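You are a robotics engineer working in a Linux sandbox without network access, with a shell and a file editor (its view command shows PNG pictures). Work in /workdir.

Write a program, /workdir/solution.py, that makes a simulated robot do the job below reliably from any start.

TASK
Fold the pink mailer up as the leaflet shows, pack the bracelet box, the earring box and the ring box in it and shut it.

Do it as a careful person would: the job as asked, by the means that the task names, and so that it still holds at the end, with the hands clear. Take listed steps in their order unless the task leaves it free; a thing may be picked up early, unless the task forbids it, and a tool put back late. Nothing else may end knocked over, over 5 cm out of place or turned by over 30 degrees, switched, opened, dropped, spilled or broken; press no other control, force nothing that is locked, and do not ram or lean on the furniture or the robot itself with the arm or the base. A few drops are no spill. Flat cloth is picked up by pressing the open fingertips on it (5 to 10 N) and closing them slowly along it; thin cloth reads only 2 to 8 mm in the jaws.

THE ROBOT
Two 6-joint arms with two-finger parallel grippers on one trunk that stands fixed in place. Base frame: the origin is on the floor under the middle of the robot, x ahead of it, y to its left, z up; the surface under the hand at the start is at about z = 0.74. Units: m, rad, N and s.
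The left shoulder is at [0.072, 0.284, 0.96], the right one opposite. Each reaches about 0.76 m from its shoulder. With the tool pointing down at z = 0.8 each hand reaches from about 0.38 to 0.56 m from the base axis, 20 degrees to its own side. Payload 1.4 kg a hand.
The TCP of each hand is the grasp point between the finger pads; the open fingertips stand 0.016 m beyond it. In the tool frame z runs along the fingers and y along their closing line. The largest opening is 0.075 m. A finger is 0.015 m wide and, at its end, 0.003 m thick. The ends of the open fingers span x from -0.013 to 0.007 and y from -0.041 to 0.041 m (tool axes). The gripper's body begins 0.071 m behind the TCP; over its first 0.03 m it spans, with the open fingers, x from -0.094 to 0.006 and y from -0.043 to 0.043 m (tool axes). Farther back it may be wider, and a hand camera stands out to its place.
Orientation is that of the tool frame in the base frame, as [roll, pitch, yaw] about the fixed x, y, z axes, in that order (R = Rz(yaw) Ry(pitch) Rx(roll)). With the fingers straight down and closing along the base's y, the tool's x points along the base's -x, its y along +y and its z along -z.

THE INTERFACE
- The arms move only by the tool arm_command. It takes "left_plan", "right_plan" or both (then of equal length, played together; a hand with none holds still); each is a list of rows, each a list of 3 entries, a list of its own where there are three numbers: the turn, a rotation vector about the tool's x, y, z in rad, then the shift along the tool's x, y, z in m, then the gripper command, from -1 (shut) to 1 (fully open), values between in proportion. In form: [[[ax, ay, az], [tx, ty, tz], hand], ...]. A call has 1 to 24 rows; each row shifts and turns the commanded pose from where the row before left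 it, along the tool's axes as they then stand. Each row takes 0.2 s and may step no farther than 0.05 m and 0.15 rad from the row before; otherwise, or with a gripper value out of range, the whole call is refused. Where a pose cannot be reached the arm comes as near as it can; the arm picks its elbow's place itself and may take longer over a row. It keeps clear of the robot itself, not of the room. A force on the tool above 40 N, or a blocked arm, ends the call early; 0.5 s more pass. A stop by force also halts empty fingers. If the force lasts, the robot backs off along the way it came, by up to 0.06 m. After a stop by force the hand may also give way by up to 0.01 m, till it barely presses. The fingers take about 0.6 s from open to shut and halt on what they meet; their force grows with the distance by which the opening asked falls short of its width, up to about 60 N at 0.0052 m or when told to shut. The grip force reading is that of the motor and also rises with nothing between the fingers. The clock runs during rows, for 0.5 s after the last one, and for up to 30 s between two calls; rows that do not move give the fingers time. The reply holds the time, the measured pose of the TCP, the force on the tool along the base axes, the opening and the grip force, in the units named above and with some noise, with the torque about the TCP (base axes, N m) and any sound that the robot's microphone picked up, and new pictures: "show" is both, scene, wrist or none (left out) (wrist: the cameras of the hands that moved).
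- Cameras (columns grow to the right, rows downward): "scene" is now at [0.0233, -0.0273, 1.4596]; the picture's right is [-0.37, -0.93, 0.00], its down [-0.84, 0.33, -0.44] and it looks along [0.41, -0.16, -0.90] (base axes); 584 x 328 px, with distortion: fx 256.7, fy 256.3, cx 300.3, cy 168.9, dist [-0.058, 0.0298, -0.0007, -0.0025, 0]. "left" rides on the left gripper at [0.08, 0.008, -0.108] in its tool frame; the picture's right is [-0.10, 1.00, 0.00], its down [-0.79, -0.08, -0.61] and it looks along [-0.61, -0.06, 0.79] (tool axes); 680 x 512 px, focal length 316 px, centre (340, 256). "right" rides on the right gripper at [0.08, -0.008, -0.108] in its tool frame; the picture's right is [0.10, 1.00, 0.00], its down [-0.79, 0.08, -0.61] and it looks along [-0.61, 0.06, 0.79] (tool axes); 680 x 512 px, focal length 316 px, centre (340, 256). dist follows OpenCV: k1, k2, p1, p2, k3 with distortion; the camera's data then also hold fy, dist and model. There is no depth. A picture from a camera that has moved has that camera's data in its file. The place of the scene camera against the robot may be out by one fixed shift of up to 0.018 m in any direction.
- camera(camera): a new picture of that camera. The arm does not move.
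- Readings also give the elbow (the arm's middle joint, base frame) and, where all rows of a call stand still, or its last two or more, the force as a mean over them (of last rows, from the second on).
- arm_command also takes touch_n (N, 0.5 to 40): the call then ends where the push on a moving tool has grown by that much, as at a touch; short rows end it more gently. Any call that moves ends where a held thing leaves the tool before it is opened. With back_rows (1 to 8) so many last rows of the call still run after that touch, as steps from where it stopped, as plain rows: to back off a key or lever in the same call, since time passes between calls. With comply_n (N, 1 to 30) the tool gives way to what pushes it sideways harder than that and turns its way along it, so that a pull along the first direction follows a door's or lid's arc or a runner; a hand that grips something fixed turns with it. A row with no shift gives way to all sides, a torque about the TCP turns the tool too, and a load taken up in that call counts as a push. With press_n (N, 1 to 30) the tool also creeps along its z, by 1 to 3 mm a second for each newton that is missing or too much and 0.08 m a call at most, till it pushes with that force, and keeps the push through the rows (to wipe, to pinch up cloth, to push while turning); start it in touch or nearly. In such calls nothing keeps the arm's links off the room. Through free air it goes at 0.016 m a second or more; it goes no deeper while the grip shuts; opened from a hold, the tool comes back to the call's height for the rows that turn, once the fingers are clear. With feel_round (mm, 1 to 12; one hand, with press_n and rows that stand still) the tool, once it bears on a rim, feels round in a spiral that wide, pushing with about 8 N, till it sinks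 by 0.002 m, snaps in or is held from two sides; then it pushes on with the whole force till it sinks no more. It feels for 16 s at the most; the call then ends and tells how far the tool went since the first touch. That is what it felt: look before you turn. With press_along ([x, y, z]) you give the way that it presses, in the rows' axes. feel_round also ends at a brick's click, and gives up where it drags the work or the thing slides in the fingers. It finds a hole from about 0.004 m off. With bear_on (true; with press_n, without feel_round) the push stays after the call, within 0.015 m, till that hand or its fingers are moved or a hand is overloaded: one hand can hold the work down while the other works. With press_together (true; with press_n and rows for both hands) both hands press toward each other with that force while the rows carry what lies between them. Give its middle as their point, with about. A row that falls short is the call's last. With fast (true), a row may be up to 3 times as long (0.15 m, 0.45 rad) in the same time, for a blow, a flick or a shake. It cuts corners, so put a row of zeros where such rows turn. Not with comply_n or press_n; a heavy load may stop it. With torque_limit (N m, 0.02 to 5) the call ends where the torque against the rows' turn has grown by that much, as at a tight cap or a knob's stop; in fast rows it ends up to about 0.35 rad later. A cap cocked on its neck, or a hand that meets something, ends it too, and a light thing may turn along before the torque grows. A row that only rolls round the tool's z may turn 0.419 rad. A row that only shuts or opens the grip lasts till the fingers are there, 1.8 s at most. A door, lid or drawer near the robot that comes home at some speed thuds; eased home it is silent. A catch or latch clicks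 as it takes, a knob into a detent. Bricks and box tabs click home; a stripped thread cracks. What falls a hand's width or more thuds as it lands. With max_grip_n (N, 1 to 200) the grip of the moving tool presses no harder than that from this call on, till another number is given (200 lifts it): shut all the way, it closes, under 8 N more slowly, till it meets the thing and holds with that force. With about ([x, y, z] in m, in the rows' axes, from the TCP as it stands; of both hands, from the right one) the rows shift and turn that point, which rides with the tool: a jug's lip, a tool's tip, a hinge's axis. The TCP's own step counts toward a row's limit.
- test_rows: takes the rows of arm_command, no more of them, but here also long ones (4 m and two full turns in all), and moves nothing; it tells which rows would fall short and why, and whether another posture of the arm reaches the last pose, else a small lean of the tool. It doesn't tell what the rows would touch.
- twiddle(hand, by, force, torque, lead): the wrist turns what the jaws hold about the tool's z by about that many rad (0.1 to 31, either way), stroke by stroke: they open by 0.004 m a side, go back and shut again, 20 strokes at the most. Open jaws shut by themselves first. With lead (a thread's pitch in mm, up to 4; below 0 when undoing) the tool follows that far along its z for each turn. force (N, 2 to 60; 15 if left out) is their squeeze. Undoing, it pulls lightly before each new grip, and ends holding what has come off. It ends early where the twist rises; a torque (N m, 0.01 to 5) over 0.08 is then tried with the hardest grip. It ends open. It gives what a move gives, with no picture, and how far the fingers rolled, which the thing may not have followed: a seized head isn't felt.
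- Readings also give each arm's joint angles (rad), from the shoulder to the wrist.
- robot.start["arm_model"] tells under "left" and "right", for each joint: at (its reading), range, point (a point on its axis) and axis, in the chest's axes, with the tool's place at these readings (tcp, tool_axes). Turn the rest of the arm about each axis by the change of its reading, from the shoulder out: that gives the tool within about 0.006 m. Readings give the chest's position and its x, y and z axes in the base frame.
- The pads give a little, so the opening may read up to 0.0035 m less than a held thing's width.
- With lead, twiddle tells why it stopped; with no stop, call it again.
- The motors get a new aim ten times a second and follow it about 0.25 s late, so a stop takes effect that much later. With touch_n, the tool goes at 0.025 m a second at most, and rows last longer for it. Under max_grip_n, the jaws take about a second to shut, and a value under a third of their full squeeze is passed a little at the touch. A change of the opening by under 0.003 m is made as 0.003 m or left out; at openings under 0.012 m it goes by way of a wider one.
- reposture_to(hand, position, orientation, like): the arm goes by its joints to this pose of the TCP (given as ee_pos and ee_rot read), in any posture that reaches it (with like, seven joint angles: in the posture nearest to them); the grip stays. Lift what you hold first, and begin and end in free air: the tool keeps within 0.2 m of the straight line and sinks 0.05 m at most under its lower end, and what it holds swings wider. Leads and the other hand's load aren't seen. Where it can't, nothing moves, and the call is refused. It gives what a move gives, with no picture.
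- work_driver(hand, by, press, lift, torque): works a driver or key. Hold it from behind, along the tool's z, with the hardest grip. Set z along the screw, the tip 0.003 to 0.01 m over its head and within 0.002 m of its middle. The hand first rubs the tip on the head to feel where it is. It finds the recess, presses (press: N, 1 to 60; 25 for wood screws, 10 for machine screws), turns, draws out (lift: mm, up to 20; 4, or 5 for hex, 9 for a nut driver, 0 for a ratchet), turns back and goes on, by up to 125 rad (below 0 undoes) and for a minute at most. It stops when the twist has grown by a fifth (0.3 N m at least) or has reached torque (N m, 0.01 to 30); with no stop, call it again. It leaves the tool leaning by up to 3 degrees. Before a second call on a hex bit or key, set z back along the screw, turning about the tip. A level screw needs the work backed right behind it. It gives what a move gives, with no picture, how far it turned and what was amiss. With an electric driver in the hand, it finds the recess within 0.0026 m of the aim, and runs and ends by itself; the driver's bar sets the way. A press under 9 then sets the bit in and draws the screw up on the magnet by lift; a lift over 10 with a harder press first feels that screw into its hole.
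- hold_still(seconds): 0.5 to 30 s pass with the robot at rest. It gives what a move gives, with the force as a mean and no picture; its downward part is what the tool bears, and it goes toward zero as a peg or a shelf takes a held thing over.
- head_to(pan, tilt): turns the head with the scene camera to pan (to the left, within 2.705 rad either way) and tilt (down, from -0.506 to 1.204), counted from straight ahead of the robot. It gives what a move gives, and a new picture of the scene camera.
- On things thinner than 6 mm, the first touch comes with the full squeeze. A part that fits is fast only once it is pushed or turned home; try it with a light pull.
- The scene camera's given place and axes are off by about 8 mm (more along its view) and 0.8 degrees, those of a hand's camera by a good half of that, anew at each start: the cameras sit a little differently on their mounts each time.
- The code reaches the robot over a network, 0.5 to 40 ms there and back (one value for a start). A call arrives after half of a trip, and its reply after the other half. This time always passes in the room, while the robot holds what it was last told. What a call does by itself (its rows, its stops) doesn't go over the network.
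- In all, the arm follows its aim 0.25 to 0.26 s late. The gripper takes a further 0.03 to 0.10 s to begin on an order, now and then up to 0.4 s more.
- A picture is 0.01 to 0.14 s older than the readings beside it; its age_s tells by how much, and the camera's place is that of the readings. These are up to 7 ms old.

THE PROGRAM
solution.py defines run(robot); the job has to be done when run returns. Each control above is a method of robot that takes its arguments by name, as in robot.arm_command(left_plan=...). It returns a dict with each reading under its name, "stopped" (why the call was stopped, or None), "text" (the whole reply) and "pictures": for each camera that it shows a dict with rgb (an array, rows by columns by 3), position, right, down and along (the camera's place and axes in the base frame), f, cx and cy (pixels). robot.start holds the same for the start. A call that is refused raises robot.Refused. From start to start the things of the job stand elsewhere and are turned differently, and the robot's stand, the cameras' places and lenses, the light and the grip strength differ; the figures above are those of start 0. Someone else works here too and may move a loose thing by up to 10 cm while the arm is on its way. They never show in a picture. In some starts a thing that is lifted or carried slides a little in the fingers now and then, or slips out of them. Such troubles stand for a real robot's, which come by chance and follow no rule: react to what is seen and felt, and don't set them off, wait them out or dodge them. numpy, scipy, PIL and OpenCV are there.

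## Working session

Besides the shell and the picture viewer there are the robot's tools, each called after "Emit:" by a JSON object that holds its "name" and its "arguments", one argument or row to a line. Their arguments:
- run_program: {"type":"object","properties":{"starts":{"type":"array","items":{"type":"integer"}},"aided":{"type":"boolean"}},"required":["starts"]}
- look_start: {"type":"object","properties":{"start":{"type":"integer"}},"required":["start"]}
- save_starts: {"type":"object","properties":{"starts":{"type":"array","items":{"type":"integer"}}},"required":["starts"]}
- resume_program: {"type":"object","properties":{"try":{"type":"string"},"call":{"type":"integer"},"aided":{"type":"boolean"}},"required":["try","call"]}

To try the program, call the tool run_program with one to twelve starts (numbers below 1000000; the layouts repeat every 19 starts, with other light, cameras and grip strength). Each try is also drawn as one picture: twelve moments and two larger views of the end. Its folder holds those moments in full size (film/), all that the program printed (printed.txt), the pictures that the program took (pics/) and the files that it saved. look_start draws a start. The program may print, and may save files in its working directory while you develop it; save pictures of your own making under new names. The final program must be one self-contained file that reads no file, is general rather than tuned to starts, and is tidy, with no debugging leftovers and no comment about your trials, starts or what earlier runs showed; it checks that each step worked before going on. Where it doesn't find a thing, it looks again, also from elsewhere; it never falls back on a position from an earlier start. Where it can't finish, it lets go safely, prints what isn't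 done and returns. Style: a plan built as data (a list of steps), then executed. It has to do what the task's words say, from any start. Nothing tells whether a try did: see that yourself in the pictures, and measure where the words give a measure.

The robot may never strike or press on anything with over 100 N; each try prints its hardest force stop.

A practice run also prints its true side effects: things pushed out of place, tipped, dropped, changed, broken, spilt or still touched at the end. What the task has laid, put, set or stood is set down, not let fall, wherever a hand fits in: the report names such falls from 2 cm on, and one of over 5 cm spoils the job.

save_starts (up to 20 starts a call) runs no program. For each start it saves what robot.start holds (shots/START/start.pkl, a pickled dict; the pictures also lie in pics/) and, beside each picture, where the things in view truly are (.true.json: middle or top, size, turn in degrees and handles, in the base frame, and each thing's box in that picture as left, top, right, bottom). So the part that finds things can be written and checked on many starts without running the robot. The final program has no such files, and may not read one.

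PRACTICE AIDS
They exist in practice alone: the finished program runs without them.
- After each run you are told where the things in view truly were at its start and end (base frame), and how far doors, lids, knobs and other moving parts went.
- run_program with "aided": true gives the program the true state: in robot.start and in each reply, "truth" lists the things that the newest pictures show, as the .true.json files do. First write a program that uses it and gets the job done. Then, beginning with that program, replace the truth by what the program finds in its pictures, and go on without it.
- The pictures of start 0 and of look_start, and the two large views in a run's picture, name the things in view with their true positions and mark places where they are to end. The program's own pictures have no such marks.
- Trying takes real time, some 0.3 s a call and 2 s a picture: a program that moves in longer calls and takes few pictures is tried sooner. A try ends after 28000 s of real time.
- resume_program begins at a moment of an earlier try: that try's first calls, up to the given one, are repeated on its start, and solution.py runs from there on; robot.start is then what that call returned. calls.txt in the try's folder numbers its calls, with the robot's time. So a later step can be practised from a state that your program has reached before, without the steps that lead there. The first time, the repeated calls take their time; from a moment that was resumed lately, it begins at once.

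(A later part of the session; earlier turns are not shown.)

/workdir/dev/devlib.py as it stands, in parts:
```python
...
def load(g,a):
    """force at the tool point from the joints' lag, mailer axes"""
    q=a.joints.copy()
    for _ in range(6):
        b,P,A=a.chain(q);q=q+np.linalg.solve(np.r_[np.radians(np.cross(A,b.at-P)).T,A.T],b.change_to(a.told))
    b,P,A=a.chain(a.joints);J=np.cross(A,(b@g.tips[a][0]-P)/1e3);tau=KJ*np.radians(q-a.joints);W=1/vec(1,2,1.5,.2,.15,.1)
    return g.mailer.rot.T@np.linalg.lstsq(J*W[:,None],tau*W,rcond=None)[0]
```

```bash
cd /workdir; ls; ls dev runs; cat dev/core.py
```

```text
__pycache__
dev
pics
runs
shots
solution.py
start0
dev:
arm1.py
arm2.py
arm3.py
arm4.py
ba.py
ba2.py
core.py
crop.py
devlib.py
dry.py
e1.py
e10.py
e11.py
e2.py
e3.py
e4.py
e5.py
e6.py
e7.py
e8.py
e9.py
geo1.py
handpic.py
kin.py
lib0.py
mk.py
mk.sh
mont.py
rect.py
stiff.py
tip1.py
tops.py
vis0.py

runs:
002_start13
003_start14
004_start13
005_start13
006_start13
007_start6
007_start7
007_start9
008_start13
009_start13
010_start13
011_start13
012_start13
013_start13
014_start13
015_start13
016_start13
017_start13
018_start13
019_start13
020_start13
import cv2
import numpy as np
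from scipy.ndimage import map_coordinates
from scipy.optimize import least_squares
from scipy.spatial.transform import Rotation

TABLE = 740.0
CARD = 3.0
DOWN = np.diag([-1.0, 1.0, -1.0])
UP = np.array([0.0, 0.0, 1.0])
JOINTS = [0, 1, 3, 4, 5, 6]


class Trouble(Exception):
    """A step could not be finished."""


# ---------------------------------------------------------------- geometry

def vec(*values):
    return np.array(values, float)


def unit(v):
    return v / (np.linalg.norm(v, axis=-1, keepdims=True) + 1e-12)


def turn(axis, degrees):
    """Rotation matrix about a unit axis."""
    x, y, z = axis
    k = np.array([[0, -z, y], [z, 0, -x], [-y, x, 0]], float)
    a = np.radians(degrees)
    return np.eye(3) + np.sin(a) * k + (1 - np.cos(a)) * k @ k


def rx(degrees):
    return turn((1, 0, 0), degrees)


def ry(degrees):
    return turn((0, 1, 0), degrees)


def rz(degrees):
    return turn((0, 0, 1), degrees)


def exp_rot(v):
    """Rotation matrix of a rotation vector in degrees."""
    size = np.linalg.norm(v)
    return turn(v / size, size) if size > 1e-9 else np.eye(3)


def log_rot(rot):
    """Rotation vector, in degrees, of a rotation matrix."""
    return np.degrees(Rotation.from_matrix(rot).as_rotvec())


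class Pose:
    """A rigid frame: its origin and its axes."""

    def __init__(self, at, rot):
        self.at, self.rot = np.array(at, float), rot

    def __matmul__(self, other):
        if isinstance(other, Pose):
            return Pose(self.at + self.rot @ other.at, self.rot @ other.rot)
        return np.asarray(other, float) @ self.rot.T + self.at

    def inverse(self):
        return Pose(-self.rot.T @ self.at, self.rot.T)

    def shifted(self, by):
        return Pose(self.at + by, self.rot)

    def nudged(self, change):
        return Pose(self.at + change[:3], exp_rot(change[3:6]) @ self.rot)

    def change_to(self, other):
        return np.r_[other.at - self.at, log_rot(other.rot @ self.rot.T)]


def on_table(x, y, yaw):
    return Pose((x, y, TABLE), rz(yaw))


# ---------------------------------------------------------------- pictures

class View:
    """One picture, with the camera's place and what the pixels look like."""

    def __init__(self, picture):
        axes = np.c_[picture['right'], picture['down'], picture['along']]
        self.given = Pose(1000 * np.array(picture['position']), Rotation.from_matrix(axes).as_matrix())
        self.pose = self.given
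        self.focal = vec(picture['f'], picture.get('fy', picture['f']))
        self.centre = vec(picture['cx'], picture['cy']) - 0.5
        self.dist = np.array(picture.get('dist', np.zeros(5)), float)
        self.rgb = cv2.GaussianBlur(np.asarray(picture['rgb'], np.float32), (0, 0), 0.6)
        logs = np.log(self.rgb + 6)
        self.pink = logs[..., 0] + logs[..., 2] - 2 * logs[..., 1]
        self.light = self.rgb.mean(2)

    def project(self, points, pose=None):
        pose = pose or self.pose
        c = (points - pose.at) @ pose.rot
        x, y = (c[:, :2] / np.maximum(c[:, 2:], 1.0)).T
        k1, k2, p1, p2, k3 = self.dist
        r = np.minimum(x * x + y * y, 3.0)
        s = 1 + k1 * r + k2 * r ** 2 + k3 * r ** 3
        return self.centre + self.focal * np.c_[x * s + 2 * p1 * x * y + p2 * (r + 2 * x * x),
                                                y * s + 2 * p2 * x * y + p1 * (r + 2 * y * y)]


def sample(image, pixels):
    return map_coordinates(image, [pixels[..., 1], pixels[..., 0]], order=1, cval=np.nan)


# ---------------------------------------------------------------- the flat blank

OUTLINE = [[(-116.8, 12), (-116.8, 89)], [(-114.4, 95), (-112.5, 117.3), (-98.9, 141.5), (-62, 141.5)],
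           [(-57.6, 144), (-57.6, 154)], [(-53.7, 156), (-50.7, 218.5)], [(-49, 218.8), (-41, 218.8)],
           [(-17, 218.8), (17, 218.8)], [(41, 218.8), (49, 218.8)], [(50.7, 218.5), (53.7, 156)],
           [(57.6, 154), (57.6, 144)], [(62, 141.5), (98.9, 141.5), (112.7, 117.3), (114.4, 95)],
           [(122.2, 94.4), (129.3, 105.7), (140.4, 116.5), (153.6, 126.1), (165.8, 133.2), (201.6, 133.3), (219.7, 82.5)],
           [(230, 77), (261.3, 77), (270.6, 73.6), (277.1, 67.7), (281.1, 58.6), (281.1, 0)]]


def outline_points(step=4.0):
    points, normals = [], []
    for line in OUTLINE:
        for a, b in zip(np.array(line, float), np.array(line[1:], float)):
            count = max(1, int(np.linalg.norm(b - a) / step))
            dx, dy = unit(b - a)
            for s in (np.arange(count) + 0.5) / count:
                x, y = a + s * (b - a)
                points += [(x, y, CARD), (x, -y, CARD)]
                normals += [(-dy, dx, 0), (-dy, -dx, 0)]
    return np.array(points), np.array(normals)


def pink_edges(view, pixels, normals, reach):
    """Where pink ends along each normal, within reach pixels: (found, offsets)."""
    steps = np.arange(-reach - 8, reach + 9)
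    spots = pixels[:, None] + steps[None, :, None] * normals[:, None]
    pink, light = sample(view.pink, spots), sample(view.light, spots)
    middle = np.arange(8, 9 + 2 * reach)

    def mean(values, first, last):
        return sum(values[:, middle + j] for j in range(first, last + 1)) / (last - first + 1)

    inside = mean(pink, -4, -2)
    fall = mean(pink, -2, -1) - mean(pink, 1, 2)
    likely = (inside > 0.2) & (inside - mean(pink, 5, 8) > 0.25) & (mean(light, 5, 8) > 0.6 * mean(light, -4, -2))
    score = np.where(likely, fall, -1) - 0.002 * np.abs(steps[middle])
    best, rows = score.argmax(1), np.arange(len(pixels))
    found = (score[rows, best] > 0.08) & (best > 0) & (best < 2 * reach)
    a, b, c = (fall[rows, np.clip(best, 1, 2 * reach - 1) + j] for j in (-1, 0, 1))
    return found, best - reach + np.clip(np.nan_to_num(0.5 * (a - c) / (a - 2 * b + c - 1e-9)), -0.7, 0.7)


def camera_from_blank(view, guess, reaches=(40, 30, 20, 12, 6, 4, 3, 3)):
    """The camera's pose in the flat blank's frame and how well it is known, or None."""
    points, outward = outline_points()
    pose = guess
    for reach in reaches:
        pixels = view.project(points, pose)
        along = view.project(points + np.cross(outward, UP), pose) - pixels
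        normals = unit(np.c_[along[:, 1], -along[:, 0]])
        normals *= np.sign(((view.project(points + outward, pose) - pixels) * normals).sum(1))[:, None]
        found, offsets = pink_edges(view, pixels, normals, reach)
        if found.sum() < 40:
            return None
        seen, normals = (pixels + offsets[:, None] * normals)[found], normals[found]

        def misfit(change):
            gaps = ((view.project(points[found], pose.nudged(change)) - seen) * normals).sum(1)
            return np.r_[gaps, reach * change * np.repeat([0.02, 0.035], 3)]

        fit = least_squares(misfit, np.zeros(6), loss='cauchy', f_scale=max(0.5, reach / 5),
                            x_scale=np.repeat([3, 0.6], 3), max_nfev=15)
        pose = pose.nudged(fit.x)
    if np.median(np.abs(fit.fun[:-6])) > 0.45:
        return None
    return pose, np.linalg.inv(fit.jac.T @ fit.jac)


def find_fingertips(view, expected):
    """The pixels of the two fingertips, which are dark and point up the picture."""
    tips = []
    for u, v in expected.astype(int) - 30:
        patch = cv2.resize(view.light[v:v + 60, u:u + 60], None, fx=4, fy=4, interpolation=cv2.INTER_CUBIC)
        level = np.percentile(patch, (3, 65)).mean()
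        _, labels, stats, _ = cv2.connectedComponentsWithStats((patch < level).astype(np.uint8))
        rows, columns = np.nonzero(labels == 1 + stats[1:, 4].argmax())
        tips.append((u + (columns[rows < rows.min() + 10].mean() + 0.5) / 4 - 0.5, v + rows.min() / 4 - 0.5))
    return np.array(tips)


# ---------------------------------------------------------------- the arms

class Arm:
    """One arm: its kinematics, the errors of its readings, and the pose it was last told."""

    MASSES = vec(0, 1.2, 1.0, 0.45, 0.4, 0.7)
    SAG = vec(0, 0.04, 0.11, 0.53, 0.25, -0.6)
    SPREAD = vec(0.5, 0.7, 0.4, 4, 4, 4, 20, 20, 10, 4, 4, 5, 0.4, 0.4, 0.3)

    def __init__(self, side, start):
        model = start['arm_model'][side]
        chest = Pose(1000 * np.array(start['chest position']), np.array(start['chest axes'], float).T)
        self.side, self.sign = side, 1 if side == 'left' else -1
        self.zero = np.degrees(model['at'])[JOINTS]
        self.limits = np.degrees(model['range'])[JOINTS]
        self.points = chest @ (1000 * np.array(model['point'])[JOINTS])
        self.axes = unit(np.array(model['axis'])[JOINTS] @ chest.rot.T)
        tool_axes = Rotation.from_matrix(np.array(model['tool_axes']).T).as_matrix()
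        self.tool = chest @ Pose(1000 * np.array(model['tcp']), tool_axes)
        self.errors = np.zeros(15)
        self.take(start)
        self.told, self.opening = self.read, 75.0
        self.mount = self.read.inverse() @ View(start['pictures'][side]).given

    def take(self, reply):
        rot = Rotation.from_euler('xyz', reply[self.side + '_ee_rot']).as_matrix()
        self.read = Pose(1000 * np.array(reply[self.side + '_ee_pos']), rot)
        self.joints = np.degrees(reply[self.side + '_joint angles'])[JOINTS]
        self.width = 1000 * reply[self.side + '_width']
        self.force = np.array(reply[self.side + '_wrist_force'])

    def chain(self, joints):
        """The tool's pose by the book, with each joint's point and axis."""
        frame, points, axes = Pose((0, 0, 0), np.eye(3)), [], []
        for point, axis, angle in zip(self.points, self.axes, joints - self.zero):
            points.append(frame @ point)
            axes.append(frame.rot @ axis)
            rot = turn(axis, angle)
            frame = frame @ Pose(point - rot @ point, rot)
        return frame @ self.tool, np.array(points), np.array(axes)

    def corrected(self, read, joints, errors=None):
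        """Where the tool truly is when it reads so."""
        errors = self.errors if errors is None else errors
        book, points, axes = self.chain(joints)
        centres = np.r_[(points[:4] + points[1:5]) / 2, [points[5], book @ (-40, 0, -100)]]
        weights = np.cumsum(self.MASSES[::-1])[::-1]
        moments = np.cumsum((self.MASSES[:, None] * centres)[::-1], 0)[::-1] - weights[:, None] * points
        torques = -9.81e-3 * (moments[:, 1] * axes[:, 0] - moments[:, 0] * axes[:, 1])
        bent = self.chain(joints + errors[:6] + self.SAG * torques)[0]
        return Pose(read.at + bent.at - book.at + errors[6:9], bent.rot @ book.rot.T @ read.rot)

    def camera(self, tool, errors=None):
        errors = self.errors if errors is None else errors
        return tool @ self.mount.nudged(errors[9:])

    @property
    def pose(self):
        return self.corrected(self.read, self.joints)

    def solve(self, goal, joints):
        """Joint readings that truly put the tool at goal, and the distance left."""
        for _ in range(40):
            book, points, axes = self.chain(joints)
            gap = self.corrected(book, joints).change_to(goal) * (1, 1, 1, 3, 3, 3)
            if np.linalg.norm(gap) < 0.05:
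                break
            slope = np.r_[np.radians(np.cross(axes, book.at - points)).T, 3 * axes.T]
            step = slope.T @ np.linalg.solve(slope @ slope.T + 0.01 * np.eye(6), gap)
            joints = np.clip(joints + step * min(1, 20 / np.abs(step).max()), *self.limits.T)
        return joints, np.linalg.norm(gap)

    def calibrate(self, sights, blank):
        """Fit the reading errors to sights of the flat blank and of the fingertips."""
        def misfit(errors):
            gaps = [errors / self.SPREAD]
            for view, read, joints, width, seen, spread, tips in sights:
                tool = self.corrected(read, joints, errors)
                gap = seen.change_to(blank.inverse() @ self.camera(tool, errors))
                gaps.append(np.linalg.solve(np.linalg.cholesky(spread + np.diag([0.8] * 3 + [0.03] * 3)), gap))
                gaps.append(1.5 * (view.project(fingertips(width), self.mount.nudged(errors[9:])) - tips).ravel())
            return np.concatenate(gaps)

        fit = least_squares(misfit, self.errors, loss='soft_l1', f_scale=2.0, x_scale=self.SPREAD, max_nfev=20)
        self.errors = fit.x
        return np.sqrt(np.mean(fit.fun ** 2))


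def fingertips(width):
    """The corners of the two fingertips that the hand's camera sees, in the tool frame."""
    return np.array([(6.1, side * (width / 2 + 1.65), 15.5) for side in (1, -1)])
```

```bash
cd /workdir/dev; cat devlib.py; cat mk.py; cat dry.py
```

```text
# ================= development harness
import pickle, base64, sys
np.set_printoptions(precision=1,suppress=True,linewidth=200)
LOG=[]
STD=('time_s','_ee_','_wrist_force','_torque','_width','_grip_force','_joint angles','_elbow','chest','head pan','joints allow','still pressing','stops so far','mean force')
def extra(o): return ' | '.join(l[:130] for l in o['text'].split('\n') if not any(s in l.split(':')[0] for s in STD))
SHORT={'left':'L','right':'R','front':'f','back':'b','ear':'e','wall':'','outer':'o','inner':'i','top':'t','lid':'lid','wing':'w','tuck':'tuck','flap':''}
def angles(o):
    T=o.get('truth',[])
    return ' '.join(sorted('%s=%.0f'%(''.join(SHORT[w] for w in t['name'].split()[2:]).replace('lidw','w'),t['now']) for t in T if 'now' in t and abs(t['now'])>1.5))+''.join(' M%.0f,%.0f,%.0f %.0f t%.0f'%(*(1e3*np.array(t['centre'])),t['yaw']+90,t['tilt']) for t in T if t['name']=='pink mailer')
KP={'left inner wall':(0,191.1),'right inner wall':(0,-191.1),'left wall top':(0,157.8),'right wall top':(0,-157.8),'left front ear':(-85.6,114.9),'right front ear':(-85.6,-114.9),'left back ear':(85.6,114.9),'right back ear':(85.6,-114.9),'front wall':(-86.5,0),'back wall':(87.3,0),'left outer wall':(0,124),'right outer wall':(0,-124)}
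def true_mailer(o):
    d={t['name']:t for t in o['truth']}
    if 'pink mailer' not in d: return None
    m=d['pink mailer'];A=[0];B=[complex(*m['centre'][:2])*1e3]
    for k,v in {'left outer wall':93.3j,'right outer wall':-93.3j,'front wall':-56.6,'back wall':56.6}.items():
        if 'pink mailer '+k in d: A.append(v);B.append(complex(*d['pink mailer '+k]['pivot'][:2])*1e3)
    a=np.array(A,complex);b=np.array(B);r=((b-b.mean())*(a-a.mean()).conj()).sum()+2e4*np.exp(1j*np.radians(m['yaw']+90));r/=abs(r);c=b.mean()-r*a.mean()
    return on_table(c.real,c.imag,np.degrees(np.angle(r)))
class Rig:
    def __init__(s,robot):
        s.robot=robot; s.mailer=on_table(0,0,0); s.quiet=False; s.tips={}
        s.L,s.R=s.arms=[Arm(k,robot.start) for k in('left','right')] if STATE is None else pickle.loads(base64.b64decode(STATE))[0]
        if STATE is not None:
            s.mailer=pickle.loads(base64.b64decode(STATE))[1]
            for a in s.arms: a.take(robot.start)
    def call(s,name,after=None,**kw):
        o=getattr(s.robot,name)(**kw)
        if 'left_ee_pos' in o:
            for a in s.arms: a.take(o)
        if after: after(o)
        d={k:v for k,v in o.items() if k not in('pictures','arm_model')}
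        d['cams']={c:{a:b for a,b in p.items() if a!='rgb'} for c,p in o.get('pictures',{}).items()}
        LOG.append(d); s.save(); return o
    def save(s):
        LOG[-1]['state']=[{k:(dict(at=v.at,rot=v.rot) if isinstance(v,Pose) else v) for k,v in a.__dict__.items()} for a in s.arms],dict(at=s.mailer.at,rot=s.mailer.rot)
        pickle.dump(LOG,open('log.pkl','wb'))
    def poses(s,arm,way,step,twist):
        """way: list of (point in mailer frame, rot in mailer frame, tool point, opening)"""
        out=[];q=arm.solve_book(arm.told) if 0 else arm.joints
        cur=arm.corrected(arm.told,q);op=arm.opening
        for w in way:
            if w is None: out.append((out[-1][0] if out else arm.told,op));continue
            p,rot,tp,o2=w; tp=np.array(tp,float); op=op if o2 is None else o2
            rot=cur.rot if rot is None else s.mailer.rot@rot
            p0=cur@tp; p=p0 if p is None else s.mailer@p; a=log_rot(rot@cur.rot.T)
            n=int(max(1,np.ceil((np.linalg.norm(p-p0)+np.radians(np.linalg.norm(a))*np.linalg.norm(tp))/step-1e-3),np.ceil(np.linalg.norm(a)/twist-1e-3)))
            for i in range(1,n+1):
                R=exp_rot(a*i/n)@cur.rot; g=Pose(p0+(p-p0)*i/n-R@tp,R)
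                q,e=arm.solve(g,q)
                if e>1: print('   IK miss',arm.side,round(e),q)
                out.append((arm.chain(q)[0],op))
            cur=g; s.tips[arm]=(tp,s.mailer.inverse()@p)
        return out
    def move(s,ways,step=30,twist=7,show=None,tag='',**kw):
        P={a:s.poses(a,w,step,twist) for a,w in ways.items()}
        n=max(len(p) for p in P.values())
        for a in P: P[a]+=[P[a][-1]]*(n-len(P[a]))
        for i in range(0,n,24):
            args=dict(kw)
            for a in P:
                rows=[]
                for pose,op in P[a][i:i+24]:
                    d=a.told.inverse()@pose; rows.append([np.radians(log_rot(d.rot)).tolist(),(d.at/1e3).tolist(),float(op/37.5-1)]); a.told,a.opening=pose,op
                args[a.side+'_plan']=rows
                if 'press_n' in kw: args['press_along']=(a.told.rot.T@-UP).tolist()
            if show and i+24>=n: args['show']=show
            def after(o):
                for a in P:
                    if o['stopped'] or 'out of reach' in o['text']: a.told=a.read
                    elif 'press_n' in kw: a.told=Pose((*a.told.at[:2],a.read.at[2]),a.told.rot)
            o=s.call('arm_command',after,**args); ex=extra(o)
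            if not s.quiet and (i+24>=n or o['stopped']) or ex:
                line='%d %s'%(len(LOG)+BASE,tag)
                for a in P:
                    tp,goal=s.tips.get(a,(vec(0,0,16),0)); at=s.mailer.inverse()@(a.pose@tp)
                    line+=' %s%s e%s F%s w%.1f'%(a.side[0],at,(at-goal),(s.mailer.rot.T@a.force).round().astype(int),a.width)
                print(line,angles(o) if 'show' in args else '',ex)
            if o['stopped'] or 'out of reach' in ex: break
        return o
    def go(s,arm,*way,**kw): return s.move({arm:way},**kw)
    def look(s,cam='scene',track=True):
        o=s.call('camera',camera=cam); print(len(LOG)+BASE,'look',angles(o))
        if track and 'dry' not in o and true_mailer(o): s.mailer=true_mailer(o); s.save()
        return o
    def calibrate(s):
        s.mailer=true_mailer(s.robot.start); s.quiet=True
        blank=s.mailer; c=blank@(40,0,0); s.mailer=on_table(min(c[0],380),c[1]/3,0)
        park=lambda a:((-120,a.sign*380,240),DOWN,TIP,75)
        s.move({a:[park(a)] for a in s.arms})
        for a in s.arms:
            g=a.sign;sights=[]
            for p,tilt,lean,roll in [((0,60,150),0,0,0),((20,120,110),40,-10,0),((-40,60,130),10,-25,-70),((-10,30,130),0,0,-30),((-20,60,120),25,-5,70),((-30,80,100),30,-30,10)]:
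                o=s.go(a,(vec(*p)*(1,g,1),ry(lean)@rx(-g*tilt)@rz(g*roll)@DOWN,TIP,75),None,show='wrist')
                if 'dry' in o: continue
                v=View(o['pictures'][a.side]); f=camera_from_blank(v,blank.inverse()@a.camera(a.pose))
                if f is None: print('no fit');continue
                sights.append((v,a.read,a.joints,a.width,*f,find_fingertips(v,v.project(fingertips(a.width),a.mount))))
                r=a.calibrate(sights,blank)
            print(a.side,'cal',len(sights) and round(r,2),a.errors)
            s.go(a,park(a))
        s.mailer=blank; s.quiet=False; s.save()
TIP=vec(0,0,16)
def finger(side,w,x=0): return vec(x,side*w/2,16)
def park(g,*arms): g.move({a:[(g.mailer.inverse()@vec(250,a.sign*380,960),g.mailer.rot.T@DOWN,TIP,75)] for a in arms},step=40)
def bye(g): g.robot.head_to(pan=2.5,tilt=0)
def pinch(g,arm,c,u,roll,r,phis,a=2,pitch=0,grip=12,deep=9,show='wrist',high=40):
    u=vec(*u,0);c=vec(*c,0)-a*u;R0=rz(roll)@ry(-pitch)@DOWN;B=int(np.sign(R0[:,1]@u));k=np.cross(u,UP)
    T=lambda phi: turn(k,phi)@R0
    w=min(75,r+a+7);A=lambda w: finger(-B,w)
    g.go(arm,(c+high*UP,T(-2.5),A(w),w),(c+8*UP,None,A(w),w),tag='above')
    o=g.go(arm,(c+(3-deep)*UP,None,A(w),w),None,step=3,tag='press',show=show)
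    o=g.go(arm,(c+(3-deep)*UP,None,A(w),0),None,None,None,None,tag='shut',max_grip_n=grip);print('   grip',o[arm.side+'_grip_force'])
    c=c+u*(w-r-a)/2;w=r+a
    for phi in phis:
        o=g.go(arm,(c+(3-deep)*UP,T(phi),A(w),0),twist=4,tag='roll%d'%phi,show=show);print('   grip',o[arm.side+'_grip_force'])
    g.go(arm,(c+(3-deep)*UP,None,A(w),75),None,None,(c+high*UP-10*u,None,A(w),75),(c+(high+40)*UP-10*u,T(0),A(w),75),tag='off',max_grip_n=200)
def drag(g,x,y,yaw=0):
    T=lambda a: ry(-10)@rx(-20*a.sign)@DOWN
    g.move({a:[((0,a.sign*70,60),T(a),TIP,0),((0,a.sign*70,8),None,TIP,0)] for a in g.arms})
    g.move({a:[((0,a.sign*70,-1),None,TIP,0)] for a in g.arms},step=3,tag='press')
    g.mailer=on_table(x,y,yaw)
    g.move({a:[((0,a.sign*70,-1),T(a),TIP,0)] for a in g.arms},step=8,tag='drag')
    g.move({a:[((0,a.sign*70,60),None,TIP,0)] for a in g.arms})

def face(c,u,roll,r,th,w,down=0,pitch=0,off=0):
    u=vec(*u,0);c=vec(*c,1.5-down);k=np.cross(u,UP);d=turn(k,th)@u
    return (c+r*d+off*np.cross(k,d),turn(k,th-90)@rz(roll)@ry(-pitch)@DOWN,TIP,w)
def now(o,name):
    return next((t['now'] for t in o.get('truth',[]) if t['name']=='pink mailer '+name),None)
KJ=vec(100,200,100,20,17,10)
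def load(g,a):
    """force at the tool point from the joints' lag, mailer axes"""
    q=a.joints.copy()
    for _ in range(6):
        b,P,A=a.chain(q);q=q+np.linalg.solve(np.r_[np.radians(np.cross(A,b.at-P)).T,A.T],b.change_to(a.told))
    b,P,A=a.chain(a.joints);J=np.cross(A,(b@g.tips[a][0]-P)/1e3);tau=KJ*np.radians(q-a.joints);W=1/vec(1,2,1.5,.2,.15,.1)
    return g.mailer.rot.T@np.linalg.lstsq(J*W[:,None],tau*W,rcond=None)[0]
#!/usr/bin/env python3
# mk.py exp.py [run call]
import sys,glob,pickle,base64,re,py_compile
src=open('core.py').read()+open('devlib.py').read()
state='STATE=None\nBASE=0\n'
if len(sys.argv)>2:
    d=sorted(glob.glob('/workdir/runs/'+sys.argv[2]+'*'))[-1];n=int(sys.argv[3])
    log=pickle.load(open(d+'/log.pkl','rb'));base=int(re.search(r'^BASE=(\d+)',open(d+'/solution.py').read(),re.M).group(1))
    st=log[n-base-1]['state']
    src=src.replace("""[Arm(k,robot.start) for k in('left','right')] if STATE is None else pickle.loads(base64.b64decode(STATE))[0]""","""[revive(d) for d in pickle.loads(base64.b64decode(STATE))[0]]""").replace("s.mailer=pickle.loads(base64.b64decode(STATE))[1]","s.mailer=Pose(**pickle.loads(base64.b64decode(STATE))[1])")
    state='STATE=%r\nBASE=%d\ndef revive(d):\n    a=Arm.__new__(Arm);a.__dict__={k:(Pose(**v) if isinstance(v,dict) else v) for k,v in d.items()};return a\n'%(base64.b64encode(pickle.dumps(st)),n)
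    print(d.split('/')[-1],n)
open('../solution.py','w').write(src+state+open(sys.argv[1]).read());py_compile.compile('../solution.py',doraise=True)
#!/usr/bin/env python3
# dry run of ../solution.py on an ideal robot: checks reach and row sizes.  dry.py start [-v]
import sys,pickle,json,runpy,os,io,contextlib,re,numpy as np
from scipy.spatial.transform import Rotation as Rot
from kin import *
os.chdir('/tmp')
G=runpy.run_path('/workdir/solution.py')
class Robot:
    class Refused(Exception): pass
    def __init__(s,n):
        s.start=st=pickle.load(open(f'/workdir/shots/{n}/start.pkl','rb'));T={}
        for c in['scene','left','right']:
            for t in json.load(open(f'/workdir/shots/{n}/pics/000_{c}.true.json'))['things']: T[t['name']]=t
        st['truth']=list(T.values());s.o=dict(st,text='',dry=1,truth=[]);s.c={}
        if G.get('STATE'):
            for d in pickle.loads(G['base64'].b64decode(G['STATE']))[0]:
                k=d['side'];st[k+'_ee_pos']=d['told']['at']/1e3;st[k+'_ee_rot']=Rot.from_matrix(d['told']['rot']).as_euler('xyz');st[k+'_joint angles']=np.insert(np.radians(d['joints']),2,0);s.o.update({a:b for a,b in st.items() if a.startswith(k)})
        for k in CH: s.c[k]=[np.array(st[k+'_ee_pos']),rpy(st[k+'_ee_rot']),np.delete(st[k+'_joint angles'],2)]
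    def arm_command(s,**kw):
        for k in CH:
            p,R,q=s.c[k];worst=9
            for a,t,g in kw.get(k+'_plan',[]):
                assert np.linalg.norm(a)<=.15 and np.linalg.norm(t)<=.05 and abs(g)<=1,(a,t,g)
                p=p+R@t;R=R@rv(a);q,e=CH[k].ik(p,R,q);s.o[k+'_width']=(g+1)*.0375;m=CH[k].margin(q)
                if m.min()<worst: worst=m.min();j=m.argmin()
            if worst<.12: print('   MARGIN',k,'joint',j,round(np.degrees(worst)))
            s.c[k]=[p,R,q];s.o[k+'_ee_pos']=p;s.o[k+'_ee_rot']=Rot.from_matrix(R).as_euler('xyz');s.o[k+'_joint angles']=np.insert(q,2,0)
        return dict(s.o)
    def camera(s,**k): return dict(s.o)
    hold_still=head_to=test_rows=camera
buf=io.StringIO()
try:
    with contextlib.redirect_stdout(buf): G['run'](Robot(int(sys.argv[1])))
finally:
    L=buf.getvalue().split('\n')
    for i,l in enumerate(L):
        if '-v' in sys.argv or 'miss' in l or 'MARGIN' in l or (i and ('miss' in L[i-1] or 'MARGIN' in L[i-1])): print(l[:150])
    print('dry run lines',len(L))
sys.exit(any('miss' in l for l in L))
```

```bash
cd /workdir/dev; for f in e7.py e10.py e11.py mont.py crop.py tops.py; do echo "#### $f"; cat $f; done; ls ../start0/pics ../runs/020_start13 ../runs/020_start13/pics; cat ../shots/0/pics/000_scene.true.json | python3 -c "
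import json,sys
d=json.load(sys.stdin)
for t in d['things']: print(t)
print({k:v for k,v in d.items() if k!='things'})"
```

```text
#### e7.py
def arc(h,r,a,y,out,off=0):  # hinge x, radius, fold angle, lateral, direction
    c,s=np.cos(np.radians(a)),np.sin(np.radians(a))
    return vec(h+out*(r*c+off*s),y,1.5+r*s-off*c)
def run(robot):
    g=Rig(robot);L,R=g.arms
    T=lambda phi: ry(-phi)@rz(90)@DOWN
    B=finger(1,75);H=ry(-10)@rx(-15)@DOWN;g.quiet=True
    g.move({L:[((10,60,50),H,TIP,0),((10,60,8),H,TIP,0)],R:[((-100,-35,80),T(10),B,75),((-124,-35,25),T(15),B,75),((-124,-35,1),T(15),B,75)]})
    g.quiet=False;g.go(L,((10,60,-12),None,TIP,0),step=3);print(load(g,L))
    C=B-(0,0,11)
    def P(a): return (arc(-56.6,np.interp(a,(11,50,70),(52,55,58)),a,-35,-1,1.5),T(np.interp(a,(11,50),(15,35))),C,75)
    g.go(R,P(11),step=3,tag='under',show='wrist');print(load(g,R))
    last=11
    for top in(30,50,70,90,110,130,150,170):
        g.go(R,*[P(a) for a in np.linspace(last,top,4)[1:]],step=10,tag='to%d'%top,show='wrist');last=top;print(load(g,R))
    for top in(150,130,110,90,70):
        g.go(R,*[P(a) for a in np.linspace(last,top,4)[1:]],step=10,tag='to%d'%top,show='wrist');last=top;print(load(g,R))
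#### e10.py
def run(robot):
    g=Rig(robot);L,R=g.arms;g.quiet=True
    def P(a,r=40,off=-3): return (face((-82,-89.8),(0,-1),0,r,a,0,off=off)[0],rx(np.interp(a,(60,150),(50,20)))@ry(-10)@DOWN,TIP,0)
    H=ry(-10)@rx(-30)@DOWN
    g.move({L:[((-80,-10,50),H,TIP,0),((-80,-10,8),H,TIP,0)],R:[((-82,-165,60),*P(0)[1:]),((-82,-160,4),*P(0)[1:])]})
    g.go(L,((-80,-10,-5),None,TIP,0),step=3);g.quiet=False
    g.go(R,((-82,-132,4),*P(0)[1:]),step=5,tag='under',show='wrist')
    last=20
    for top,low in((70,20),(90,30),(120,50),(150,70),(180,80)):
        g.go(R,*[P(a) for a in np.arange(last,top+1,10)],step=10,tag='to%d'%top,show='wrist')
        g.go(R,*[P(a) for a in np.arange(top,low-1,-10)],step=10,tag='back',show='wrist');last=low
    g.call('hold_still',seconds=20);g.look('right',False)
#### e11.py
def arc(h,r,a,y,out,off=0):  # hinge x, radius, fold angle, lateral, direction
    c,s=np.cos(np.radians(a)),np.sin(np.radians(a))
    return vec(h+out*(r*c+off*s),y,1.5+r*s-off*c)
def run(robot):
    g=Rig(robot);L,R=g.arms;g.quiet=True
    T=lambda phi: ry(-phi)@rz(90)@DOWN
    C=finger(1,75)-(0,0,11)
    g.look()
    g.go(R,*[(arc(-56.6,60,a,-35,-1,1.5),T(25),C,75) for a in(80,65,50,35)],((-125,-35,35),T(15),C,75),((-125,-35,90),T(0),C,0),step=10)
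    g.look('right');g.quiet=False
    P=lambda a:(arc(-56.6,52,a,-35,-1,-2),T(0),TIP,0)
    g.go(R,P(70))
    for a in(35,30,20):
        g.go(R,P(50),P(a),step=5,tag='to%d'%a,show='wrist');g.go(R,P(50),step=5,tag='free',show='wrist')
    g.go(L,((10,60,60),None,TIP,0))
    for a in(20,10,2):
        g.go(R,P(a),step=5,tag='see%d'%a,show='both')
    g.go(R,P(50),step=5,tag='free',show='wrist')
#### mont.py
import sys,glob
from PIL import Image, ImageDraw
# usage: mont.py run cols scale name1 name2 ...   (wrist pictures are turned 180 deg)
run=sorted(glob.glob('/workdir/runs/'+sys.argv[1]+'*'))[-1]; cols=int(sys.argv[2]); sc=float(sys.argv[3])
fs=[]
for n in sys.argv[4:]: fs+=sorted(glob.glob(run+'/pics/'+n+'*.png'))
ims=[]
for f in fs:
    im=Image.open(f).convert('RGB')
    if 'scene' not in f: im=im.rotate(180)
    im=im.resize((int(im.width*sc),int(im.height*sc)),Image.LANCZOS)
    ImageDraw.Draw(im).text((3,3),f.split('/')[-1][:-4],fill=(255,255,0)); ims.append(im)
W=max(i.width for i in ims);H=max(i.height for i in ims)
out=Image.new('RGB',(W*min(cols,len(ims)),H*((len(ims)+cols-1)//cols)))
for k,i in enumerate(ims): out.paste(i,((k%cols)*W,(k//cols)*H))
out.save('/tmp/a.png'); print(out.size)
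#### crop.py
import sys,glob
from PIL import Image, ImageDraw
# usage: crop.py run cols scale x0 y0 x1 y1 names...
run=sorted(glob.glob('/workdir/runs/'+sys.argv[1]+'*'))[-1]; cols=int(sys.argv[2]); sc=float(sys.argv[3]); box=tuple(map(int,sys.argv[4:8]))
fs=[]
for n in sys.argv[8:]: fs+=sorted(glob.glob(run+'/pics/'+n+'*.png'))
ims=[]
for f in fs:
    im=Image.open(f).convert('RGB')
    if 'scene' not in f: im=im.rotate(180)
    im=im.crop(box)
    im=im.resize((int(im.width*sc),int(im.height*sc)),Image.LANCZOS)
    ImageDraw.Draw(im).text((3,3),f.split('/')[-1][:-4],fill=(255,255,0)); ims.append(im)
W=max(i.width for i in ims);H=max(i.height for i in ims)
out=Image.new('RGB',(W*min(cols,len(ims)),H*((len(ims)+cols-1)//cols)))
for k,i in enumerate(ims): out.paste(i,((k%cols)*W,(k//cols)*H))
out.save('/tmp/a.png'); print(out.size)
#### tops.py
import pickle,json,numpy as np,cv2
from core import *
ims=[]
for n in range(19):
    s=pickle.load(open(f'/workdir/shots/{n}/start.pkl','rb'))
    v=View(s['pictures']['scene'])
    xs=np.arange(800,40,-4.);ys=np.arange(600,-600,-4.)
    X,Y=np.meshgrid(xs,ys,indexing='ij');p=v.project(np.c_[X.ravel(),Y.ravel(),np.full(X.size,740.)]).astype(np.float32)
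    im=cv2.remap(np.asarray(s['pictures']['scene']['rgb']),p[:,0].reshape(X.shape),p[:,1].reshape(X.shape),cv2.INTER_LINEAR)
    for x in(200,300): cv2.line(im,(0,(800-x)//4),(300,(800-x)//4),(0,255,255),1)
    cv2.circle(im,(150,(800-330)//4),2,(0,255,0),-1)
    cv2.putText(im,str(n),(2,14),0,.5,(255,255,0),1);ims.append(im)
ims.append(ims[0]*0)
cv2.imwrite('/tmp/a.png',np.vstack([np.hstack(ims[i:i+5]) for i in range(0,20,5)])[...,::-1])
../runs/020_start13:
calls.txt
film
film.png
log.pkl
pics
printed.txt
solution.py

../runs/020_start13/pics:
088_right.json
088_right.png
089_scene.json
089_scene.png
091_right.json
091_right.png
093_right.json
093_right.png
094_right.json
094_right.png
096_right.json
096_right.png
097_right.json
097_right.png
098_right.json
098_right.png
099_right.json
099_right.png
101_right.json
101_right.png
101_scene.json
101_scene.png
102_right.json
102_right.png
102_scene.json
102_scene.png
103_right.json
103_right.png
103_scene.json
103_scene.png
104_right.json
104_right.png

../start0/pics:
000_left.json
000_left.png
000_right.json
000_right.png
000_scene.json
000_scene.png
{'name': 'pink mailer', 'centre': [0.29, -0.159, 0.741], 'size': [0.186, 0.113, 0.003], 'yaw': -109.0, 'tilt': 0, 'foot_top_z': [0.74, 0.743], 'box': [277, 170, 340, 206]}
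{'name': 'bracelet box', 'centre': [0.378, -0.45, 0.749], 'size': [0.09, 0.045, 0.018], 'yaw': 19.0, 'tilt': 0, 'foot_top_z': [0.74, 0.758], 'box': [364, 124, 394, 149]}
{'name': 'pink mailer inside', 'top': [0.294, -0.16, 0.743], 'size': [0.142, 0.086], 'yaw': -109.0}
{'name': 'earring box', 'centre': [0.254, -0.432, 0.749], 'size': [0.055, 0.04, 0.018], 'yaw': -87.0, 'tilt': 0, 'foot_top_z': [0.74, 0.758], 'box': [382, 158, 404, 176]}
{'name': 'ring box', 'centre': [0.336, 0.18, 0.75], 'size': [0.04, 0.04, 0.02], 'yaw': -69.0, 'tilt': 0, 'foot_top_z': [0.74, 0.76], 'box': [183, 201, 204, 221]}
{'name': 'pink mailer left front ear', 'centre': [0.248, -0.022, 0.741], 'handles': [[0.258, -0.005, 0.741]], 'moves': 'turns', 'axis': [0.94, -0.33, 0.0], 'pivot': [0.237, -0.045, 0.741], 'now': -0.0, 'shut_open': [90.0, 0.0], 'box': [259, 207, 278, 226]}
{'name': 'pink mailer left outer wall', 'centre': [0.331, -0.042, 0.741], 'moves': 'turns', 'axis': [0.94, -0.33, 0.0], 'pivot': [0.321, -0.071, 0.741], 'now': -0.0, 'shut_open': [90.0, 0.0], 'box': [256, 171, 277, 207]}
{'name': 'pink mailer left wall top', 'centre': [0.343, -0.01, 0.741], 'moves': 'turns', 'axis': [0.94, -0.33, 0.0], 'pivot': [0.341, -0.014, 0.741], 'now': 0.0, 'shut_open': [90.0, 0.0], 'box': [254, 172, 258, 205]}
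{'name': 'pink mailer left inner wall', 'centre': [0.354, 0.021, 0.741], 'handles': [[0.361, 0.042, 0.741]], 'moves': 'turns', 'axis': [0.94, -0.33, 0.0], 'pivot': [0.344, -0.007, 0.741], 'now': 0.0, 'shut_open': [90.0, 0.0], 'box': [233, 172, 256, 205]}
{'name': 'pink mailer front wall', 'centre': [0.209, -0.131, 0.741], 'moves': 'turns', 'axis': [0.33, 0.94, 0.0], 'pivot': [0.237, -0.14, 0.741], 'now': 0.0, 'shut_open': [90.0, 0.0], 'box': [277, 204, 339, 227]}
{'name': 'pink mailer left back ear', 'centre': [0.409, -0.079, 0.741], 'handles': [[0.412, -0.059, 0.741]], 'moves': 'turns', 'axis': [0.94, -0.33, 0.0], 'pivot': [0.403, -0.103, 0.741], 'now': 0.0, 'shut_open': [90.0, 0.0], 'box': [262, 158, 278, 171]}
{'name': 'pink mailer right inner wall', 'centre': [0.227, -0.34, 0.741], 'handles': [[0.22, -0.361, 0.741]], 'moves': 'turns', 'axis': [-0.94, 0.33, 0.0], 'pivot': [0.237, -0.311, 0.741], 'now': 0.0, 'shut_open': [90.0, 0.0], 'box': [358, 170, 382, 201]}
{'name': 'pink mailer right wall top', 'centre': [0.238, -0.308, 0.741], 'moves': 'turns', 'axis': [-0.94, 0.33, 0.0], 'pivot': [0.24, -0.305, 0.741], 'now': 0.0, 'shut_open': [90.0, 0.0], 'box': [356, 170, 363, 202]}
{'name': 'pink mailer right outer wall', 'centre': [0.25, -0.276, 0.741], 'moves': 'turns', 'axis': [-0.94, 0.33, 0.0], 'pivot': [0.26, -0.247, 0.741], 'now': -0.0, 'shut_open': [90.0, 0.0], 'box': [337, 169, 361, 205]}
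{'name': 'pink mailer right back ear', 'centre': [0.333, -0.296, 0.741], 'handles': [[0.323, -0.313, 0.741]], 'moves': 'turns', 'axis': [-0.94, 0.33, 0.0], 'pivot': [0.344, -0.273, 0.741], 'now': 0.0, 'shut_open': [90.0, 0.0], 'box': [334, 154, 352, 169]}
{'name': 'pink mailer back wall', 'centre': [0.373, -0.188, 0.741], 'moves': 'turns', 'axis': [-0.33, -0.94, 0.0], 'pivot': [0.344, -0.178, 0.741], 'now': -0.0, 'shut_open': [90.0, 0.0], 'box': [278, 153, 336, 171]}
{'time_s': 0.0}
```

View /workdir/start0/pics/000_scene.png

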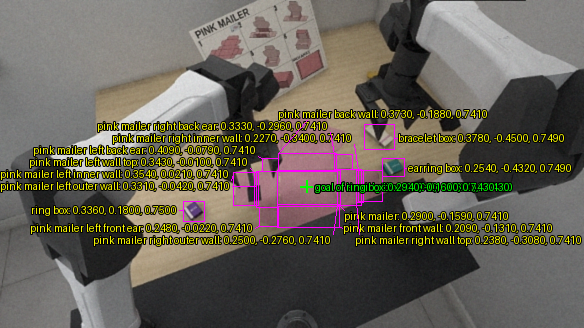

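```bash
cd /workdir/dev; python3 tops.py; cp /tmp/a.png /tmp/tops.png; ls ../runs/002_start13/pics ../runs/003_start14/pics | head -60; cat ../runs/020_start13/printed.txt
```

```text
../runs/002_start13/pics:
000_left.json
000_left.png
000_right.json
000_right.png
000_scene.json
000_scene.png
004_scene.json
004_scene.png
005_left.json
005_left.png
006_left.json
006_left.png
007_left.json
007_left.png
007_scene.json
007_scene.png
008_left.json
008_left.png
009_left.json
009_left.png
010_left.json
010_left.png

../runs/003_start14/pics:
000_left.json
000_left.png
000_right.json
000_right.png
000_scene.json
000_scene.png
002_scene.json
002_scene.png
003_right.json
003_right.png
004_right.json
004_right.png
006_right.json
006_right.png
007_right.json
007_right.png
010_right.json
010_right.png
011_right.json
011_right.png
012_right.json
012_right.png
013_right.json
013_right.png
015_right.json
015_right.png
017_left.json
017_left.png
017_right.json
017_right.png
017_scene.json
017_scene.png
019_right.json
019_right.png
022_right.json
63 look Li=16 Ri=12 f=85 M382,-8,741 1 t0
65 look Lbe=3 Li=16 Lo=2 Lw=2 Ri=12 b=6 f=76 M374,-14,752 -2 t7
66  r[-64.6 -34.   53.7] e[7.9 1.  2.7] F[ 1 -1  3] w2.1  
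67 to35 r[-80.6 -37.   46.4] e[17.5 -2.  13.4] F[-1  1 26] w3.6 Li=16 Ri=13 f=68 M373,-15,741 -2 t0 
68 free r[-75.  -35.5  50.3] e[13.5 -0.5  7.7] F[-2 -2 13] w3.3 Li=16 Ri=13 f=73 M373,-15,741 -2 t0 
69 to30 r[-92.  -36.3  40.3] e[ 8.6 -1.3 11.1] F[-3  3 21] w6.0 Li=16 Ri=13 f=52 M373,-15,741 -2 t0 
70 free r[-87.2 -35.4  46.6] e[ 1.3 -0.4  4. ] F[-3 -2  8] w4.8 Li=16 Ri=13 f=58 M373,-15,741 -2 t0 
71 to20 r[-110.9  -36.2   22.5] e[-6.1 -1.2  1.3] F[-1  0  2] w0.0 Li=16 Ri=13 f=19 M374,-15,741 -2 t0 stopped in row 7 (right hand): the held thing left the tool; the commanded pose is now the measured one
72 free r[-89.8 -34.1  40.9] e[-1.3  0.9 -1.7] F[-1  0 -1] w0.0 Li=16 Ri=13 f=32 M374,-15,741 -2 t0 
73  l[ 8.7 53.  71.1] e[-1.3 -7.  11.1] F[ 1  2 -2] w0.0  
74 see20 r[-101.6  -34.6   24.1] e[3.2 0.4 2.9] F[2 1 2] w0.0 Li=16 Ri=13 f=24 M374,-15,742 -2 t0 
75 see10 r[-101.9  -34.5   24. ] e[ 5.6  0.5 11.5] F[0 0 2] w0.0 Li=16 Ri=13 f=24 M374,-15,742 -2 t0 right hand out of reach, approached as far as the arm can: row 1 (row 1: the arm would meet the other arm; short by 0.005 m and 0.
76 see2 r[-101.9  -34.5   24. ] e[ 6.6  0.5 18.7] F[ 1 -1  2] w0.0 Li=16 Ri=13 f=24 M374,-15,742 -2 t0 right hand out of reach, approached as far as the arm can: row 1 (row 1: the arm would meet the other arm; short by 0.005 m and 0.
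77 free r[-89.9 -35.6  40.6] e[-1.4 -0.6 -2. ] F[ 0  0 -2] w0.0 Li=16 Ri=13 f=32 M374,-15,742 -2 t0 
```

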